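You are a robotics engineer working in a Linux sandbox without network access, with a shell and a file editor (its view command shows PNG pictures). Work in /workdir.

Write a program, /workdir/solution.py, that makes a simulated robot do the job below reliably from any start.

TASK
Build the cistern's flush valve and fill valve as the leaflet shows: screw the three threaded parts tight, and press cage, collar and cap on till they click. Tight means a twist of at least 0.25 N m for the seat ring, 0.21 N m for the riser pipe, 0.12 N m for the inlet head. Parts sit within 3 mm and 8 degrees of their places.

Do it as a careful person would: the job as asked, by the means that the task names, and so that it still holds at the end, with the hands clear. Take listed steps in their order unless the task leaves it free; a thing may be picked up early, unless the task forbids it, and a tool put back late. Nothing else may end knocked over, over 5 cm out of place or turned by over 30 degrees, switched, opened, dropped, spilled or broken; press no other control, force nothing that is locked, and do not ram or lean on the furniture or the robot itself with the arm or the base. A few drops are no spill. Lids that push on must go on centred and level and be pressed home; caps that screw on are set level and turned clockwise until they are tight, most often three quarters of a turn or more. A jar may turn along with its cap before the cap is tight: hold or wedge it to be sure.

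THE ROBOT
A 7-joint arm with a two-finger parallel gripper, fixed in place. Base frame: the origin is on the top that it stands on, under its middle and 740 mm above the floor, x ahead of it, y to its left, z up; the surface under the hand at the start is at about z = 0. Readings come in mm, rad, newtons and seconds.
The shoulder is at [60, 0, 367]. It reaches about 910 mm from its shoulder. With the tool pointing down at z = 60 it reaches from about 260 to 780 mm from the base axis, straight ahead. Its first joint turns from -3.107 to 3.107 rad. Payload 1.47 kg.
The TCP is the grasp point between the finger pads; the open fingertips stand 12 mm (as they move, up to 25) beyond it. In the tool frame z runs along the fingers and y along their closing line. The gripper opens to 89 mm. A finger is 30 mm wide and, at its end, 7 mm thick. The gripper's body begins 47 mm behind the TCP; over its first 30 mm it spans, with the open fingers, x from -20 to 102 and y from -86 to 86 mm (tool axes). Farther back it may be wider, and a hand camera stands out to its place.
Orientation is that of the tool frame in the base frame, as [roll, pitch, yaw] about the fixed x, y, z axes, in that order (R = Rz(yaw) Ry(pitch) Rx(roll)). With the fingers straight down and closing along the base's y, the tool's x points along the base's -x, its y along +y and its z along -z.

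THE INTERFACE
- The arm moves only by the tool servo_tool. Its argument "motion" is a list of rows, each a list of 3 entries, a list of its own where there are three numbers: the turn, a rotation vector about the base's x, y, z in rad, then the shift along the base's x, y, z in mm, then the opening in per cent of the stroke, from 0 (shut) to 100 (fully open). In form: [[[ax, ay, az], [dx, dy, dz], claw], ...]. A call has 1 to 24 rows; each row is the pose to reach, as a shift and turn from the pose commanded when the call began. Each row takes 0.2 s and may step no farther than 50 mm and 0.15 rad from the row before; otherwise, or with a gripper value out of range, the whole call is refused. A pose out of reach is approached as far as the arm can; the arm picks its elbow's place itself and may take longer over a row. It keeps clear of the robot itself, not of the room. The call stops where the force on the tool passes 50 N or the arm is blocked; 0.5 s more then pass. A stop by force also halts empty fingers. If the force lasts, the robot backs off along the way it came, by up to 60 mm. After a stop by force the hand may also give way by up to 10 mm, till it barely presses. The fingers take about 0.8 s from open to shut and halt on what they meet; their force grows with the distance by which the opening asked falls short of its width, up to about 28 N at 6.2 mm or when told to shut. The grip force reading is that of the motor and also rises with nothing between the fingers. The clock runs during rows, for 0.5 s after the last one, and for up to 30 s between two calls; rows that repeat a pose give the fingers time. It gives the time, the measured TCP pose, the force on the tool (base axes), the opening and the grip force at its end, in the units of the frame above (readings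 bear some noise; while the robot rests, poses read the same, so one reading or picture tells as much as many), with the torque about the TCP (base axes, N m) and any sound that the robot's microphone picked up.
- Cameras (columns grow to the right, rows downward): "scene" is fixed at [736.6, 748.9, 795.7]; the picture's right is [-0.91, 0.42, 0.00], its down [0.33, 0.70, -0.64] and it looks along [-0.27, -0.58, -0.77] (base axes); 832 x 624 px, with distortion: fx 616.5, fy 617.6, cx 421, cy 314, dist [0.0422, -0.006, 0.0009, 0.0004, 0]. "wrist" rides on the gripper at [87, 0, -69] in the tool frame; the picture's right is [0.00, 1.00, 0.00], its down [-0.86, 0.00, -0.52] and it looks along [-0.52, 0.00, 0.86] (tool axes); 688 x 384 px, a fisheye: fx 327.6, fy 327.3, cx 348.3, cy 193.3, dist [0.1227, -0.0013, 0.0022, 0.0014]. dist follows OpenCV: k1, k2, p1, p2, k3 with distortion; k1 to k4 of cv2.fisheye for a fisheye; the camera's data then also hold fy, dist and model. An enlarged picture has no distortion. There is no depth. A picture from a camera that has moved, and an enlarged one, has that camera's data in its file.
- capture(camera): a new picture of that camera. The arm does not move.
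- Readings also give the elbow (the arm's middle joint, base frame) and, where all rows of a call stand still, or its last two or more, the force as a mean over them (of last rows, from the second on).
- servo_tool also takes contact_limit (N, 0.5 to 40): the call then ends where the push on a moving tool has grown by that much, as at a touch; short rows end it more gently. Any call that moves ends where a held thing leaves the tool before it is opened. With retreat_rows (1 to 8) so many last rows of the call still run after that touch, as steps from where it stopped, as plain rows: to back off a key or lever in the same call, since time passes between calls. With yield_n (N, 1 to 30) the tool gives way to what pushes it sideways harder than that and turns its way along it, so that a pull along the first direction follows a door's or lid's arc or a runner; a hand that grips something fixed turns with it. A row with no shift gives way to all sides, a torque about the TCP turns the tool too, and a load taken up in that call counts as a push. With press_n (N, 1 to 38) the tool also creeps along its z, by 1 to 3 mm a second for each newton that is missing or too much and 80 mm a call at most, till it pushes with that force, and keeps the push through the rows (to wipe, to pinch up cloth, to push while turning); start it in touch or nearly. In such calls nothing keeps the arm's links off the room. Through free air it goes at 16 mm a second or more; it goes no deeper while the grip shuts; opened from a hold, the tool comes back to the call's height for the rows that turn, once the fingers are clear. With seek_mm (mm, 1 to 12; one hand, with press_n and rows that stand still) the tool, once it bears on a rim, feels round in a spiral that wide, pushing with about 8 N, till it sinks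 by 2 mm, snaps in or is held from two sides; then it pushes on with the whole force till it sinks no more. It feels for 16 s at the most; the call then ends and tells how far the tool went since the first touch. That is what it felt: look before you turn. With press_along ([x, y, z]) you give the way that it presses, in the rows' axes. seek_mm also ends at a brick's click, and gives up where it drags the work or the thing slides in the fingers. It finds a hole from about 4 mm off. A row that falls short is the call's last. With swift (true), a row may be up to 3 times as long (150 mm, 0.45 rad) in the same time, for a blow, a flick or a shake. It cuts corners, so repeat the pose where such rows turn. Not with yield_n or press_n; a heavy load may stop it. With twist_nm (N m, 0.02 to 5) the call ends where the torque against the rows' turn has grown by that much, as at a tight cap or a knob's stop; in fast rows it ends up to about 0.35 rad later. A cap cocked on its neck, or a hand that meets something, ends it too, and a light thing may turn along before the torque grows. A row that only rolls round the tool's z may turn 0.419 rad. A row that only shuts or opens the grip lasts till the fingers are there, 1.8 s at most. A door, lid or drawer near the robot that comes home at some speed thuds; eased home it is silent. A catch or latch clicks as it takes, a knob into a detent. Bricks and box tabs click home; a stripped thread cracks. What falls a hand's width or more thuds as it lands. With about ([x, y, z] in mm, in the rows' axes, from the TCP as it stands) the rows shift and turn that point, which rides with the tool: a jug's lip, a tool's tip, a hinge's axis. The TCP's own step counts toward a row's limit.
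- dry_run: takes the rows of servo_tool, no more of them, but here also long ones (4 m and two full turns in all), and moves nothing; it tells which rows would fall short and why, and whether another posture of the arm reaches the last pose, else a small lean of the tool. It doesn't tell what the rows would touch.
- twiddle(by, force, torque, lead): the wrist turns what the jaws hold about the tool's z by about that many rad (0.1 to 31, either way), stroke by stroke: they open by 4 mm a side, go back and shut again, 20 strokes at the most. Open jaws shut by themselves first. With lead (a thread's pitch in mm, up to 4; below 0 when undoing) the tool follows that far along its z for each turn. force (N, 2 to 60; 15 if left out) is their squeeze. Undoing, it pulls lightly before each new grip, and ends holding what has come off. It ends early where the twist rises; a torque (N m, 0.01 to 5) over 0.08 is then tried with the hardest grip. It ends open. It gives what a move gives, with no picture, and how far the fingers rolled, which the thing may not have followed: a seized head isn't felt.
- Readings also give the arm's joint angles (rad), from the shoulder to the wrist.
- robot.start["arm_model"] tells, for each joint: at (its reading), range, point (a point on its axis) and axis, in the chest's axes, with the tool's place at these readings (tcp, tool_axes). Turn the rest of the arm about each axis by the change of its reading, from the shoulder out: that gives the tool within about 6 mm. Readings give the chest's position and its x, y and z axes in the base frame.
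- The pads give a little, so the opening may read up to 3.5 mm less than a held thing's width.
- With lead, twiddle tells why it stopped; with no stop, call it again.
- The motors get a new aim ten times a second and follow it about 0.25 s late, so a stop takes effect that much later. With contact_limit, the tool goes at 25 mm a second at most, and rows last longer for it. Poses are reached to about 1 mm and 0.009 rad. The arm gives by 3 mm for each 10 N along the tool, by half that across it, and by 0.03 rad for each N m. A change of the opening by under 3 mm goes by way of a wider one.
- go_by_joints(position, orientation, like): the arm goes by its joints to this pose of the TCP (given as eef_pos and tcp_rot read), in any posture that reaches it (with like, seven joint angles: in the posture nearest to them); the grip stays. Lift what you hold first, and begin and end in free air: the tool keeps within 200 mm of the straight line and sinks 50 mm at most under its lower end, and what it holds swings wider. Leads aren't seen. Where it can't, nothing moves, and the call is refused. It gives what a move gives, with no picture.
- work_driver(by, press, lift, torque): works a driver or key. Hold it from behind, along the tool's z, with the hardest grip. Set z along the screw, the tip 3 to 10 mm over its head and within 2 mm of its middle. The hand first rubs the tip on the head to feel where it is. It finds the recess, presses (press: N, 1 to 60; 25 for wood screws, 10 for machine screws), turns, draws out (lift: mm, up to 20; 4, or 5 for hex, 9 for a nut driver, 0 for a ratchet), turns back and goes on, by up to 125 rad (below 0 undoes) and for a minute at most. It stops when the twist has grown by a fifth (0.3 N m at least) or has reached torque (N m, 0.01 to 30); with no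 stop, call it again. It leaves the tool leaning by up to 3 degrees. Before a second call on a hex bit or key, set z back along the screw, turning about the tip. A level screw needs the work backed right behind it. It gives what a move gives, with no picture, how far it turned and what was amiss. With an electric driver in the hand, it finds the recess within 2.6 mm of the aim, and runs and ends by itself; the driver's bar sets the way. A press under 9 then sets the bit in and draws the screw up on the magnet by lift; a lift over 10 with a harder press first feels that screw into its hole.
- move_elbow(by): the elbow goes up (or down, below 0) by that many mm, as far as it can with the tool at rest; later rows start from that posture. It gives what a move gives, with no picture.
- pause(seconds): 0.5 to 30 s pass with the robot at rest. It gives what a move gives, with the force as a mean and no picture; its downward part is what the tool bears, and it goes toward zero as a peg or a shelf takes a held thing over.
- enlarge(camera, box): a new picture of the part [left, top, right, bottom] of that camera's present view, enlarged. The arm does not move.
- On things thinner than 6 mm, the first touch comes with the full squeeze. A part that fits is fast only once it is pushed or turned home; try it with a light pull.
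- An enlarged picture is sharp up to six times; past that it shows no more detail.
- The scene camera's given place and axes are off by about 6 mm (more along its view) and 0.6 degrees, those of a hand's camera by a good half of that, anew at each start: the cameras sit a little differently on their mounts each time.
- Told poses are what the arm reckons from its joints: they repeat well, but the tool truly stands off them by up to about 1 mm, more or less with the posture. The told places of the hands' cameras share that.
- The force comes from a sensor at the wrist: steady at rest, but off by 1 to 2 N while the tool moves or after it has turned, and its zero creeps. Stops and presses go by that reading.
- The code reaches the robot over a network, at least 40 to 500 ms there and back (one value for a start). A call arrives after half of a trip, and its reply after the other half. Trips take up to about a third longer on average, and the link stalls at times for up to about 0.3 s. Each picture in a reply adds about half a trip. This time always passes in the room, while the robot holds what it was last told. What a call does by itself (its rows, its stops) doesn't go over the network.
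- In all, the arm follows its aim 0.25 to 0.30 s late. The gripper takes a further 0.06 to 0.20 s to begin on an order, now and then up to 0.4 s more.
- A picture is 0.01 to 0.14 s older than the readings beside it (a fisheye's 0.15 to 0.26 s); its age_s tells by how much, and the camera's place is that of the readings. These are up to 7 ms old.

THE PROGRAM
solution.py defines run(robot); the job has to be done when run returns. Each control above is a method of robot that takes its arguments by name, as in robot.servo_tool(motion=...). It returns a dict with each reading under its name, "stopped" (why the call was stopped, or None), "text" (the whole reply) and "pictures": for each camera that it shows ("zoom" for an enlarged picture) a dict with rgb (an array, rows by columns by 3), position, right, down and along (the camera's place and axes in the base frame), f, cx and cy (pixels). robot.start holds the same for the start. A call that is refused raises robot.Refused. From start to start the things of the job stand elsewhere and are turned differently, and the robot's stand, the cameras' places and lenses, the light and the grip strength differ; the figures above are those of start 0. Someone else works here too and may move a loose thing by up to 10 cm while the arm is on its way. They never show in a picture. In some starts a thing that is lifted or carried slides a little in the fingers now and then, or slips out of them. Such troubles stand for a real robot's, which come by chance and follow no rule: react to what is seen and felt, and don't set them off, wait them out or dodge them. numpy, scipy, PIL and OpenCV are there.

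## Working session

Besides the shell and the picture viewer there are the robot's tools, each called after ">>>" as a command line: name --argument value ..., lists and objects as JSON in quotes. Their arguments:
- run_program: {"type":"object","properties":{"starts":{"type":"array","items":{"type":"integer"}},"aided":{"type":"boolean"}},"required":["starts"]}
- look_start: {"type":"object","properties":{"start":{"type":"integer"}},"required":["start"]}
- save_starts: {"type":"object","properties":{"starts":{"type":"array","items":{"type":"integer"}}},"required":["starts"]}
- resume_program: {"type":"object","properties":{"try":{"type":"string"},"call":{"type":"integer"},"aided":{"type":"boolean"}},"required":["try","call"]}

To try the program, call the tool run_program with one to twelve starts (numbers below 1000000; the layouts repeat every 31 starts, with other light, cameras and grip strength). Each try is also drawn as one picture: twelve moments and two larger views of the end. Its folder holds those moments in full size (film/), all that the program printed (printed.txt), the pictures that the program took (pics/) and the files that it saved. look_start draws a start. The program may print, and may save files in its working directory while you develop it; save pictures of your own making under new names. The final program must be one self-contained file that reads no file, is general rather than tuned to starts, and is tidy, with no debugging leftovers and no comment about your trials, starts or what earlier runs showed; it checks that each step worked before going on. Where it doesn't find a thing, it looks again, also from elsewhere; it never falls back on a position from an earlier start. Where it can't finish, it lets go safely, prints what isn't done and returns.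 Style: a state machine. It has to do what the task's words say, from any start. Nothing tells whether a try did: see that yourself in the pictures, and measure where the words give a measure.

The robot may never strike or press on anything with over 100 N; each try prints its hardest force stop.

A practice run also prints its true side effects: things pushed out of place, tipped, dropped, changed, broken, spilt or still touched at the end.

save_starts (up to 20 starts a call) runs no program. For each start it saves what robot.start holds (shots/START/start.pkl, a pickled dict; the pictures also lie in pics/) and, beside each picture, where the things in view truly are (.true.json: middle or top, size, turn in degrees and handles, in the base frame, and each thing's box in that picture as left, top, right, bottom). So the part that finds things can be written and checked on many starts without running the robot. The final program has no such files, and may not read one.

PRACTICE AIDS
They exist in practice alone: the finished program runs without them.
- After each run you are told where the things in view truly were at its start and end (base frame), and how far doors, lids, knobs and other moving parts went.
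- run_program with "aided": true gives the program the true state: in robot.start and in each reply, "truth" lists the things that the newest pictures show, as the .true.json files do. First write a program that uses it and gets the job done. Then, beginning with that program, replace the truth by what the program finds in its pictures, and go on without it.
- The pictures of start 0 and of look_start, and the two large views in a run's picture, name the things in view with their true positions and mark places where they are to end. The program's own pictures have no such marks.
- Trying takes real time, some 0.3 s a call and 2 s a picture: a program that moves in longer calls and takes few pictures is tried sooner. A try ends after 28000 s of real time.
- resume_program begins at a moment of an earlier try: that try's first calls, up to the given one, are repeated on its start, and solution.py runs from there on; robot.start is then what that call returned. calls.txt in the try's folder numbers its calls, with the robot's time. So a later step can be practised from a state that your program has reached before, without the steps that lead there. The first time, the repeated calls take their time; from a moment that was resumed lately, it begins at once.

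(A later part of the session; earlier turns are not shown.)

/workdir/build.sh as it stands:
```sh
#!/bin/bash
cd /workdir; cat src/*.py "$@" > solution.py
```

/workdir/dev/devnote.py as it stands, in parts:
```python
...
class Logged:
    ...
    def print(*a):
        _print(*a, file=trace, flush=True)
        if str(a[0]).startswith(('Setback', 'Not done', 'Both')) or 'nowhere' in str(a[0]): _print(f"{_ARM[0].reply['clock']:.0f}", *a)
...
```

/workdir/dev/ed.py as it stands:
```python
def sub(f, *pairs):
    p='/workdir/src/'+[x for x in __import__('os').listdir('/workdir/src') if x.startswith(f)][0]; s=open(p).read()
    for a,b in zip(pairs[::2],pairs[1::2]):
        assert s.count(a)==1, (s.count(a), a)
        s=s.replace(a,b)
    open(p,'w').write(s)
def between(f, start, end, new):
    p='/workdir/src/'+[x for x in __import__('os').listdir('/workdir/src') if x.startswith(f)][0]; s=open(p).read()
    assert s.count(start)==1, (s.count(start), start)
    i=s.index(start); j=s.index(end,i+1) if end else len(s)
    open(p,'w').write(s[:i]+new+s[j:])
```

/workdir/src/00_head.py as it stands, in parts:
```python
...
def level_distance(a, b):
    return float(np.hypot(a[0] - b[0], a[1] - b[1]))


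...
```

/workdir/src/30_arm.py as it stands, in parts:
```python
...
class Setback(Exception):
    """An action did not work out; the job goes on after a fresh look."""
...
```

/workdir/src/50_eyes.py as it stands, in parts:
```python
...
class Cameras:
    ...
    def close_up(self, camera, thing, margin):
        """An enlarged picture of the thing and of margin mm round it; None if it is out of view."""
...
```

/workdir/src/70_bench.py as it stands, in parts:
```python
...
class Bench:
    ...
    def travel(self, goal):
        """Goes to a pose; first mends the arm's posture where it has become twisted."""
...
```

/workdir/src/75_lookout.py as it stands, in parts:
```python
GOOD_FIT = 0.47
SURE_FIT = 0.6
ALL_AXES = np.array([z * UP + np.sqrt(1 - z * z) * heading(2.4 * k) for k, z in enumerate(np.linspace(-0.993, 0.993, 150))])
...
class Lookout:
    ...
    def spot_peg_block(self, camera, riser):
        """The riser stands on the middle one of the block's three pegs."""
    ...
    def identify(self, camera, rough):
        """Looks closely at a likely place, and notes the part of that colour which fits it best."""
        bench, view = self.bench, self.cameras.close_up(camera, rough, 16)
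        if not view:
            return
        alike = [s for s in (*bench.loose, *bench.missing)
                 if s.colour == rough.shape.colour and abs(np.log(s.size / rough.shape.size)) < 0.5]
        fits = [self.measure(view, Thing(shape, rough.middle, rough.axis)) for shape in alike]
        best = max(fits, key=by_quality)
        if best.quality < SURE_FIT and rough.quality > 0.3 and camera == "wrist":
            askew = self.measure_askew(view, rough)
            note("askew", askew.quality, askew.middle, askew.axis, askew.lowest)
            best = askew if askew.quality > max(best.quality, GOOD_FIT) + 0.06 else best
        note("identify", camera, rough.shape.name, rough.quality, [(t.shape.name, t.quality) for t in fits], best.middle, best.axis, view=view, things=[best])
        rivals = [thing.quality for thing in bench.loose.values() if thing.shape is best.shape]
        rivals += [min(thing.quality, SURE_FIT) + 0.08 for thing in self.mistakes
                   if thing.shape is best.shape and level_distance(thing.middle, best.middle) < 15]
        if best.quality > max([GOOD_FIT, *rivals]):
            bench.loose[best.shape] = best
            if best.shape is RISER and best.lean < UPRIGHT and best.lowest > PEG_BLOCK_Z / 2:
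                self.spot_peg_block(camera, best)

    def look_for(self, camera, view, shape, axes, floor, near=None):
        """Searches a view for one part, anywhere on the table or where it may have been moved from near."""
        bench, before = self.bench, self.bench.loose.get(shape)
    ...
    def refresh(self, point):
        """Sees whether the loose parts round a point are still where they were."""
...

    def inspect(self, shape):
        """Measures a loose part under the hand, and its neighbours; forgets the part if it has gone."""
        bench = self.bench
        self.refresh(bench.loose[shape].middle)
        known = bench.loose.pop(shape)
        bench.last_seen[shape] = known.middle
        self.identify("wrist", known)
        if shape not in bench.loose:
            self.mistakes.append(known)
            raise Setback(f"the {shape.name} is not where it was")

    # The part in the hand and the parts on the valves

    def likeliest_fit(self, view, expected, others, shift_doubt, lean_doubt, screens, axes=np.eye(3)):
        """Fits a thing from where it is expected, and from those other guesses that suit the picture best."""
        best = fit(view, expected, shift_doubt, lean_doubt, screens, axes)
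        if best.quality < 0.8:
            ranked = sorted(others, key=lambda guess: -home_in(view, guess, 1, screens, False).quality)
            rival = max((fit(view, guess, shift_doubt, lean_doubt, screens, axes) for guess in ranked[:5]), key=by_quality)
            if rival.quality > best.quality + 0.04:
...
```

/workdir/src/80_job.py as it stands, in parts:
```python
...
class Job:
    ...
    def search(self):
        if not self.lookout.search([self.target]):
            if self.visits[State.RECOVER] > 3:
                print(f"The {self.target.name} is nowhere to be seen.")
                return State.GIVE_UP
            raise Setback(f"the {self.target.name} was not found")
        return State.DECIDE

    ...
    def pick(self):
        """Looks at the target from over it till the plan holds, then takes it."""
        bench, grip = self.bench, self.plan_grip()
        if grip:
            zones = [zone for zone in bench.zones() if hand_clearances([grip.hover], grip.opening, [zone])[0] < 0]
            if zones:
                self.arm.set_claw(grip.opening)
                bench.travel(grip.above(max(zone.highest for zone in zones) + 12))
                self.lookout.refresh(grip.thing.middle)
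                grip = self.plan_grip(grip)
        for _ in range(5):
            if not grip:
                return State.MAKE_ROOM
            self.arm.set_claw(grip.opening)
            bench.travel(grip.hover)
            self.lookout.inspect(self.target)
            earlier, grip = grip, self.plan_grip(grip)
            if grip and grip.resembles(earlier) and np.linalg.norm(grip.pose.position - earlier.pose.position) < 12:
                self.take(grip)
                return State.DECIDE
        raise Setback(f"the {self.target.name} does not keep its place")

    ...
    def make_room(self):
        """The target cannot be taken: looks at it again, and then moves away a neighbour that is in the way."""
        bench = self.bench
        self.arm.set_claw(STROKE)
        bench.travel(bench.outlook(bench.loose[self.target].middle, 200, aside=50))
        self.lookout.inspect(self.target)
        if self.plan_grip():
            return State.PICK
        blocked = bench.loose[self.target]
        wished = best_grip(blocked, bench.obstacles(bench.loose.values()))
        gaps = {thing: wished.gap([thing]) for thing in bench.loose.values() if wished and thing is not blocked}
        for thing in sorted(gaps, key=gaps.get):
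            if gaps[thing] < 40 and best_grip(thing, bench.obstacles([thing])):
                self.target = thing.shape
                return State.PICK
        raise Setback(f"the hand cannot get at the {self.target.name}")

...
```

```bash
cd /workdir/dev; python3 - <<'E'
from ed import *
sub('75', """GOOD_FIT = 0.47
""", """FAINT_FIT = 0.3
GOOD_FIT = 0.47
""",
'''        """Looks closely at a likely place, and notes the part of that colour which fits it best."""
        bench, view = self.bench, self.cameras.close_up(camera, rough, 16)
        if not view:
            return
''','''        """Looks closely at a likely place; returns the part of that colour which fits best, and notes it if it is sure."""
        bench, view = self.bench, self.cameras.close_up(camera, rough, 16)
        if not view:
            return None
''',
'''                   if thing.shape is best.shape and level_distance(thing.middle, best.middle) < 15]
''','''                   if thing.shape is best.shape and level_distance(thing.middle, best.middle) < 15][1:]
''',
'''                self.spot_peg_block(camera, best)

''','''                self.spot_peg_block(camera, best)
        return best

''')
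between('75','    def inspect(self, shape):','    # The part in the hand and','''    def inspect(self, shape):
        """Measures a loose part under the hand, and its neighbours; forgets the part if it has gone.
        The hand casts a shadow, so a faint fit will do where it agrees with what was seen before."""
        bench = self.bench
        self.refresh(bench.loose[shape].middle)
        known = bench.loose.pop(shape)
        bench.last_seen[shape] = known.middle
        seen = self.identify("wrist", known)
        if seen and seen.shape is shape and seen.quality > FAINT_FIT and np.linalg.norm(seen.top - known.top) < 4:
            bench.loose[shape] = seen
        if shape not in bench.loose:
            self.mistakes.append(known)
            raise Setback(f"the {shape.name} is not where it was")

''')
sub('80','''            bench.travel(grip.hover)
            self.lookout.inspect(self.target)
''','''            bench.travel(grip.hover)
            self.failed_grips.append(grip)
            self.lookout.inspect(self.target)
            self.failed_grips.pop()
''',
'''        raise Setback(f"the hand cannot get at the {self.target.name}")''',
'''        self.lookout.mistakes.append(bench.loose.pop(self.target))
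        raise Setback(f"the hand cannot get at the {self.target.name}")''')
E
cd ..; cat dev/ed.py; sed -n '/def inspect/,/The part in the hand/p' src/75_lookout.py; cat src/00_head.py src/30_arm.py
```

```text
def sub(f, *pairs):
    p='/workdir/src/'+[x for x in __import__('os').listdir('/workdir/src') if x.startswith(f)][0]; s=open(p).read()
    for a,b in zip(pairs[::2],pairs[1::2]):
        assert s.count(a)==1, (s.count(a), a)
        s=s.replace(a,b)
    open(p,'w').write(s)
def between(f, start, end, new):
    p='/workdir/src/'+[x for x in __import__('os').listdir('/workdir/src') if x.startswith(f)][0]; s=open(p).read()
    assert s.count(start)==1, (s.count(start), start)
    i=s.index(start); j=s.index(end,i+1) if end else len(s)
    open(p,'w').write(s[:i]+new+s[j:])
    def inspect(self, shape):
        """Measures a loose part under the hand, and its neighbours; forgets the part if it has gone.
        The hand casts a shadow, so a faint fit will do where it agrees with what was seen before."""
        bench = self.bench
        self.refresh(bench.loose[shape].middle)
        known = bench.loose.pop(shape)
        bench.last_seen[shape] = known.middle
        seen = self.identify("wrist", known)
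        if seen and seen.shape is shape and seen.quality > FAINT_FIT and np.linalg.norm(seen.top - known.top) < 4:
            bench.loose[shape] = seen
        if shape not in bench.loose:
            self.mistakes.append(known)
            raise Setback(f"the {shape.name} is not where it was")

    # The part in the hand and the parts on the valves
"""Builds a cistern's flush valve and fill valve in the order of the leaflet.

Every part is a solid of revolution. It is found by its colour and its rims, measured again in the
fingers, set on its valve by touch, and looked at once more in its place. Units: mm, rad, N, N m.
"""
from collections import Counter
from dataclasses import dataclass, replace
from enum import Enum, auto
from functools import cache, cached_property, partial
from itertools import product

import cv2
import numpy as np
from scipy.linalg import eigvalsh
from scipy.optimize import least_squares
from scipy.spatial.transform import Rotation

UP = np.array([0.0, 0.0, 1.0])
UPRIGHT = 0.15


def unit(v):
    return v / np.maximum(np.linalg.norm(v, axis=-1, keepdims=True), 1e-12)


def turn(vector):
    return Rotation.from_rotvec(vector).as_matrix()


def turn_between(a, b):
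    """The shortest turn that takes direction a to direction b."""
    normal = np.cross(a, b)
    return turn(unit(normal) * np.arctan2(np.linalg.norm(normal), a @ b))


def angle_between(a, b):
    return float(np.arctan2(np.linalg.norm(np.cross(a, b)), a @ b))


def heading(angle):
    return np.array([np.cos(angle), np.sin(angle), 0.0])


def bearing(v):
    return float(np.arctan2(v[1], v[0]))


def wrap(angle):
    return (angle + np.pi) % (2 * np.pi) - np.pi


def level_distance(a, b):
    return float(np.hypot(a[0] - b[0], a[1] - b[1]))


def at_height(point, z):
    return np.array([point[0], point[1], z], float)


def frame_about(axis):
    """Three axes as columns, the last of them the given one."""
    first = unit(np.cross(UP if abs(axis[2]) < 0.7 else [0.0, 1.0, 0.0], axis))
    return np.column_stack([first, np.cross(axis, first), axis])


# ---------------------------------------------------------------------------------------- moving

SHOULDER = np.array([60.0, 0.0, 367.0])
EASY_REACH = 638.0
FULL_REACH = 647.0
STROKE = 88.8
PALM_DEPTH = 47.0
HAND_CAMERA = np.array([87.0, 0.0, -69.0])


class Setback(Exception):
    """An action did not work out; the job goes on after a fresh look."""


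@dataclass(eq=False)
class Pose:
    position: np.ndarray
    rotation: np.ndarray

    def shifted(self, shift):
        return Pose(self.position + shift, self.rotation)

    def turned(self, rotation, pivot):
        return Pose(pivot + rotation @ (self.position - pivot), rotation @ self.rotation)

    def towards(self, other, share):
        return Pose(self.position + share * (other.position - self.position),
                    turn(share * self.turn_to(other)) @ self.rotation)

    def turn_to(self, other):
        return Rotation.from_matrix(other.rotation @ self.rotation.T).as_rotvec()

    def to_world(self, thing):
        return thing.moved(self.position, self.rotation)

    def to_tool(self, thing):
        return thing.moved(-self.position @ self.rotation, self.rotation.T)

    @cached_property
    def wrist(self):
        """About where the forearm ends."""
        along = self.rotation[:, 2]
        above = self.position - 247 * along
        return above + 76 * unit(np.cross(np.cross(UP, above - SHOULDER), along))

    @property
    def stretch(self):
        return float(np.linalg.norm(self.wrist - SHOULDER))

    @property
    def cramp(self):
        """A cost for a wrist so near the shoulder that the arm has to twist; sooner if the tool points outward."""
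        outward = max(self.rotation[:, 2] @ heading(bearing(self.wrist - SHOULDER)), 0)
        return np.interp(level_distance(self.wrist, SHOULDER) - 110 * outward, [40, 140, 150], [130, 50, 0])

    def within(self, reach):
        return level_distance(self.wrist, SHOULDER) > 120 and self.stretch < reach

    def polar(self):
        """Distance and bearing from the shoulder, height, roll from that bearing, and two leans."""
        swing = Rotation.from_matrix(turn_between(-UP, self.rotation[:, 2]))
        azimuth = bearing(self.position - SHOULDER)
        roll = wrap(bearing(swing.inv().apply(self.rotation[:, 0])) - azimuth)
        leans = (turn(-azimuth * UP) @ swing.as_rotvec())[:2]
        return np.array([level_distance(self.position, SHOULDER), azimuth, self.position[2], roll, *leans])

    @staticmethod
    def from_polar(values):
        distance, azimuth, z, roll, *leans = values
        return Pose(at_height(SHOULDER + distance * heading(azimuth), z),
                    turn(azimuth * UP) @ turn([*leans, 0.0]) @ facing(roll))


def facing(yaw, pitch=0.0):
    """Fingers down with the camera on the side of yaw, then pitched about their closing line."""
    return np.column_stack([heading(yaw), heading(yaw - np.pi / 2), -UP]) @ turn([0.0, pitch, 0.0])


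def tip_depth(width):
    """How far the fingertips stand beyond the TCP; they swing on links 55 mm long."""
    return np.sqrt(55.0 ** 2 - (width / 2 - 9.0) ** 2) - 30.0


def straight(start, goal, step=40.0, turn_step=0.13):
    count = max(np.linalg.norm(goal.position - start.position) / step,
                np.linalg.norm(start.turn_to(goal)) / turn_step)
    return [start.towards(goal, share) for share in np.linspace(0, 1, int(count) + 2)[1:]]


class Arm:
    """Moves the tool, and keeps track of the commanded pose, from which all rows are counted."""

    def __init__(self, robot):
        self.robot, self.reply = robot, robot.start
        self.aim, self.aim_readings = self.pose, 1
        self.claw = min(100.0, 100 * self.opening / STROKE)
        self.held = self.lost = None
        self.held_width = 0.0
        self.heard = Counter()
        self.at_rest = True

    @property
    def pose(self):
        return Pose(np.array(self.reply["eef_pos"], float),
                    Rotation.from_euler("xyz", self.reply["tcp_rot"]).as_matrix())

    @property
    def opening(self):
        return float(self.reply["opening"])

    @property
    def held_foot(self):
        return self.pose.to_world(self.held).foot

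    @property
    def roll(self):
        return self.aim.polar()[3]

    @property
    def forearm_twist(self):
        return abs(self.reply["joint angles"][4])

    @property
    def twisted(self):
        """Whether the wrist has flipped, or the shoulder has; the latter can wait till the hand is empty."""
        azimuth = self.aim.polar()[1]
        elbow_aside = abs((self.reply["elbow"] - SHOULDER) @ heading(azimuth + np.pi / 2))
        shoulder_twisted = abs(self.reply["joint angles"][0] - azimuth) > 1.9 or elbow_aside > 220
        return self.forearm_twist > 1.9 or shoulder_twisted and not self.held

    @property
    def plain_posture(self):
        """Joint angles with the hand high up and the whole arm in one upright plane."""
        _, azimuth, _, roll, *_ = self.aim.polar().tolist()
        return [azimuth, -0.6, 0, 2.4, 0, 1.35, -roll]

    @property
    def twist(self):
        """The torque against a clockwise turn."""
        return self.reply["wrist_torque"][2]

    def ask(self, control, **arguments):
        """Calls the robot, and counts the parts that are heard to snap home or to pop off again."""
        reply = getattr(self.robot, control)(**arguments)
        self.heard.update({sound: str(reply.get("heard")).count(sound) for sound in ("snap", "pop")})
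        return reply

    def act(self, control, **arguments):
        """Calls a control that gives readings; returns why it ended early, or an empty text."""
        self.reply = self.ask(control, **arguments)
        self.at_rest = control == "pause"
        return self.reply["stopped"] or ("the arm fell short" if "out of reach" in self.reply["text"] else "")

    def rest(self):
        if not self.at_rest:
            self.act("pause", seconds=0.5)
            self.check_hold()

    def check_hold(self):
        left = "left the tool" in str(self.reply["stopped"])
        if self.held and left:
            self.act("pause", seconds=1.0)
        if self.held and self.opening < max(self.held_width - 20, 4):
            self.lost, self.held = self.pose.to_world(self.held), None
            raise Setback(f"the {self.lost.shape.name} slipped out of the fingers")

    def forget_aim(self):
        self.aim, self.aim_readings = self.pose, 0

    def rows(self, poses):
        return [[self.aim.turn_to(p).tolist(), (p.position - self.aim.position).tolist(), self.claw] for p in poses]

    def can_reach(self, poses):
        some = poses[::-(len(poses) // 24 + 1)][::-1]
        return "fall short" not in self.ask("dry_run", motion=self.rows(some))["text"]

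    def follow(self, poses, **options):
        """Runs through the poses; returns why it stopped early, or an empty text."""
        for first in range(0, len(poses), 24):
            batch = poses[first:first + 24]
            stopped = self.act("servo_tool", motion=self.rows(batch), **options)
            self.update_aim([self.aim] + batch, stopped)
            self.check_hold()
            if stopped:
                return stopped
        return ""

    def update_aim(self, path, stopped):
        now = self.pose
        if "on the row's line" in stopped:
            line = path[:1] + [pose for a, b in zip(path, path[1:]) for pose in straight(a, b, 0.25)]
            self.aim = min(line, key=lambda pose: np.linalg.norm(pose.position - now.position))
        elif stopped or np.linalg.norm(now.position - path[-1].position) > 16:
            self.forget_aim()
        elif np.linalg.norm(self.reply["ft_force"]) < 1.5 and np.linalg.norm(now.position - path[0].position) > 8:
            self.aim_readings += 1
            self.aim = path[-1].towards(now, 1 / min(self.aim_readings, 6))
        else:
            self.aim = path[-1]

    def glide(self, poses):
        stopped = self.follow(poses)
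        if stopped:
            raise Setback(f"a free move ended early ({stopped})")

    def move(self, goal, step=30.0):
        self.glide(straight(self.aim, goal, step))

    def rise(self, by, step=20.0):
        self.move(self.aim.shifted(by * UP), step)

    def feel(self, legs, limit):
        """Moves along legs (goal, length of a row) till something is touched; tells whether it was."""
        poses = [self.aim]
        for goal, step in legs:
            poses += straight(poses[-1], goal, step)
        return bool(self.follow(poses[1:], contact_limit=limit))

    def spin(self, angle, step, sink=0.0, **options):
        """Rolls clockwise round the tool's axis; tells whether the twist ended it."""
        goal = self.aim.shifted(-sink * UP)
        poses = [Pose(self.aim.towards(goal, share).position, self.aim.rotation @ turn(share * angle * UP))
                 for share in np.linspace(0, 1, int(abs(angle) / step) + 2)[1:]]
        return "torque" in self.follow(poses, **options)

    def set_claw(self, width):
        """Sets the opening that the fingers take during the next move."""
        self.held = None
        self.claw = float(np.clip(100 * width / STROKE, 0, 100))

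    def open_to(self, width):
        self.set_claw(width)
        self.follow([self.aim])

    def raise_elbow(self):
        self.act("move_elbow", by=200)
        self.forget_aim()
        self.check_hold()

    def straighten(self):
        """Goes by the joints to the plain posture; tells whether the robot found a way."""
        try:
            self.act("go_by_joints", position=self.aim.position.tolist(), like=self.plain_posture,
                     orientation=Rotation.from_matrix(self.aim.rotation).as_euler("xyz").tolist())
        except self.robot.Refused:
            return False
        self.forget_aim()
        self.check_hold()
        return True

    def pose_at(self, angles):
        model = self.robot.start["arm_model"]
        pose = Pose(np.array(model["tcp"]), np.transpose(model["tool_axes"]))
        for joint in reversed(range(len(angles))):
            change = np.multiply(model["axis"][joint], angles[joint] - model["at"][joint])
            pose = pose.turned(turn(change), model["point"][joint])
        return pose.shifted(SHOULDER[2] * UP)

    def unwinding(self, swing):
        """The poses that the tool passes as all joints turn evenly to the plain posture, swung aside by so much."""
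        goal = np.add(self.plain_posture, [swing, 0, 0, 0, 0, 0, 0])
        return [self.pose_at(angles) for angles in np.linspace(self.reply["joint angles"], goal, 72)]

    def fingers(self):
        pose, half = self.pose, self.opening / 2
        return [Block(pose.position + pose.rotation @ [0, side * (half + y), tip_depth(self.opening) - z],
                      pose.rotation, size)
                for side in (-1, 1) for y, z, size in ((3.5, 25, (16, 4.2, 26)), (10, 45, (16, 9, 34)))]
```

```bash
cd /workdir; timeout 550 python3 dev/t12.py 036_start176 036_start183 036_start163 2>&1 | cut -c1-200
```

```text
('CHECK', 'diaphragm') 0.85/0.82 0.89/0.86 0.74/0.7
('CHECK', 'fill float') 0.91/0.89 0.97/0.97 0.87/0.85
('CHECK', 'flush float') 0.86/0.84 0.9/0.88 0.84/0.8
('CHECK', 'flush seal') 0.88/0.83 0.88/0.87 0.84/0.83
('CHECK', 'guide cage') 0.74/0.71 0.77/0.74 0.77/0.74 0.79/0.77 0.73/0.72 0.76/0.73
('CHECK', 'head cap') 0.94/0.93 0.89/0.85 0.9/0.86 0.93/0.87 0.89/0.81 0.93/0.87
('CHECK', 'inlet filter') 0.92/0.9 0.92/0.87 0.86/0.82
('CHECK', 'inlet head') 0.82/0.79 0.84/0.8 0.8/0.77
('CHECK', 'inlet washer') 0.86/0.84 0.91/0.86 0.88/0.83
('CHECK', 'outlet gasket') 0.71/0.61 0.71/0.6 0.77/0.71
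('CHECK', 'overflow collar') 0.81/0.79 0.8/0.77 0.85/0.83 0.8/0.79
('CHECK', 'overflow tube') 0.82/0.76 0.76/0.7 0.7/0.65
('CHECK', 'riser pipe') 0.62/0.54 0.67/0.66 0.58/0.52
('CHECK', 'seat ring') 0.79/0.77 0.79/0.77 0.74/0.69
('MOUNT', 'diaphragm') 0.75/0.73 0.82/0.81 0.8/0.7
('MOUNT', 'fill float') 0.83/0.79 0.89/0.88 0.84/0.81
('MOUNT', 'flush float') 0.9/0.89 0.9/0.86 0.91/0.9
('MOUNT', 'flush seal') 0.84/0.76 0.78/0.72 0.74/0.72
('MOUNT', 'guide cage') 0.62/0.59 0.66/0.64 0.6/0.51
('MOUNT', 'head cap') 0.92/0.92 0.83/0.77 0.87/0.85
('MOUNT', 'inlet filter') 0.81/0.74 0.87/0.83 0.86/0.8
('MOUNT', 'inlet head') 0.74/0.73 0.72/0.69 0.73/0.72
('MOUNT', 'inlet washer') 0.81/0.73 0.88/0.8 0.88/0.83
('MOUNT', 'outlet gasket') 0.68/0.67 0.69/0.65 0.69/0.66
('MOUNT', 'overflow collar') 0.78/0.71 0.73/0.69 0.73/0.67
('MOUNT', 'overflow tube') 0.7/0.57 0.64/0.56 0.64/0.59
('MOUNT', 'riser pipe') 0.69/0.68 0.55/0.42 0.56/0.52
('MOUNT', 'seat ring') 0.75/0.73 0.72/0.7 0.71/0.68
('PICK', 'diaphragm') 0.75/0.69 0.95/0.94 0.92/0.91
('PICK', 'fill float') 0.8/0.68 0.78/0.71 0.82/0.78
('PICK', 'flush float') 0.44/0.28 0.54/0.46 0.42/0.24 0.87/0.83 0.87/0.85
('PICK', 'flush seal') 0.48/0.35 0.44/0.32 0.76/0.68
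('PICK', 'guide cage') 0.61/0.49 0.32/0.12 0.51/0.41 0.63/0.56
('PICK', 'head cap') 0.76/0.66 0.81/0.76 0.84/0.82
('PICK', 'inlet filter') 0.72/0.7 0.86/0.72 0.31/0.13 0.69/0.64 0.89/0.85 0.77/0.72 0.86/0.78
('PICK', 'inlet head') 0.53/0.38 0.42/0.29 0.57/0.52
('PICK', 'inlet washer') 0.0/0.61 0.86/0.82 0.89/0.87 0.91/0.86
('PICK', 'outlet gasket') 0.59/0.5 0.75/0.69 0.77/0.74
('PICK', 'overflow collar') 0.8/0.77 0.77/0.77 0.52/0.43 0.69/0.63
('PICK', 'overflow tube') 0.5/0.3 0.49/0.28 0.58/0.37 0.77/0.68 0.4/0.27 0.48/0.34
('PICK', 'riser pipe') 0.57/0.43 0.52/0.32 0.41/0.32 0.48/0.37
('PICK', 'seat ring') 0.34/0.3 0.71/0.7 0.64/0.59
```

```bash
cd /workdir; ./build.sh dev/devnote.py; python3 dev/smoke.py; python3 -c "
for l in (7,18,24,6,28,13,2,9,15,22,23,29): print(l,186+l, end='; ')"; df -h /workdir | tail -1; free -g | head -2
```

```text
UNDEFINED hook in run
unused globals: ['os', 'run']
unused methods: []
smoke OK, reached enlarge
7 193; 18 204; 24 210; 6 192; 28 214; 13 199; 2 188; 9 195; 15 201; 22 208; 23 209; 29 215; /dev/vda        252G  7.3G   74G   9% /
               total        used        free      shared  buff/cache   available
Mem:               3           0           2           0           0           3
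```

```bash
cd /workdir; cat > dev/insp.py <<'E'
import sys,glob,re,collections
Q=collections.defaultdict(list)
for r in sys.argv[1:]:
  for d in sorted(glob.glob(f'runs/{r}_start*')):
    try: L=open(d+'/trace.txt').read().splitlines()
    except: continue
    for i,l in enumerate(L[:-2]):
        m=re.search(r'identify wrist ([a-z ]+) \d',l)
        nxt=[x for x in L[i+1:i+3] if 'peg block' not in x][0]
        if m and (' grip ' in nxt or 'not where' in nxt):
            q=float(re.search(r'\('+m.group(1)+r', ([\d.]+)',l).group(1)); Q[m.group(1)].append((q,d[-3:]))
for k,v in Q.items(): print(k,len(v),sorted(v)[:5], 'med',sorted(v)[len(v)//2][0])
E
python3 dev/insp.py 033 036
```

```text
guide cage 31 [(0.65, '163'), (0.66, '163'), (0.7, '163'), (0.7, 't97'), (0.71, '112')] med 0.74
outlet gasket 26 [(0.84, '112'), (0.84, '163'), (0.84, '183'), (0.84, 't97'), (0.86, '175')] med 0.89
overflow collar 32 [(0.77, '103'), (0.77, '170'), (0.77, '173'), (0.78, '109'), (0.78, '163')] med 0.82
inlet washer 48 [(0.0, 't98'), (0.17, '173'), (0.43, '173'), (0.48, '173'), (0.48, '173')] med 0.87
seat ring 50 [(0.11, '161'), (0.17, '161'), (0.17, '161'), (0.36, '161'), (0.65, '107')] med 0.73
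riser pipe 25 [(0.56, '163'), (0.57, '163'), (0.6, '175'), (0.61, '105'), (0.61, '161')] med 0.65
flush seal 29 [(0.87, '173'), (0.93, '163'), (0.93, '183'), (0.93, 't94'), (0.94, '176')] med 0.97
fill float 26 [(0.85, '183'), (0.87, '163'), (0.9, '103'), (0.9, '112'), (0.9, '177')] med 0.93
overflow tube 34 [(0.5, 't96'), (0.55, '163'), (0.6, '163'), (0.6, '179'), (0.62, '179')] med 0.74
inlet filter 33 [(0.0, '179'), (0.65, '183'), (0.71, '176'), (0.73, '183'), (0.74, '162')] med 0.89
flush float 25 [(0.86, 't94'), (0.87, '163'), (0.88, '163'), (0.88, '183'), (0.88, '183')] med 0.92
inlet head 20 [(0.49, '175'), (0.75, '163'), (0.78, '109'), (0.79, '177'), (0.79, 't96')] med 0.84
diaphragm 23 [(0.9, '112'), (0.9, '176'), (0.9, 't97'), (0.91, '175'), (0.92, '161')] med 0.94
head cap 28 [(0.73, 't94'), (0.82, '161'), (0.84, '163'), (0.85, '183'), (0.86, '109')] med 0.91
```

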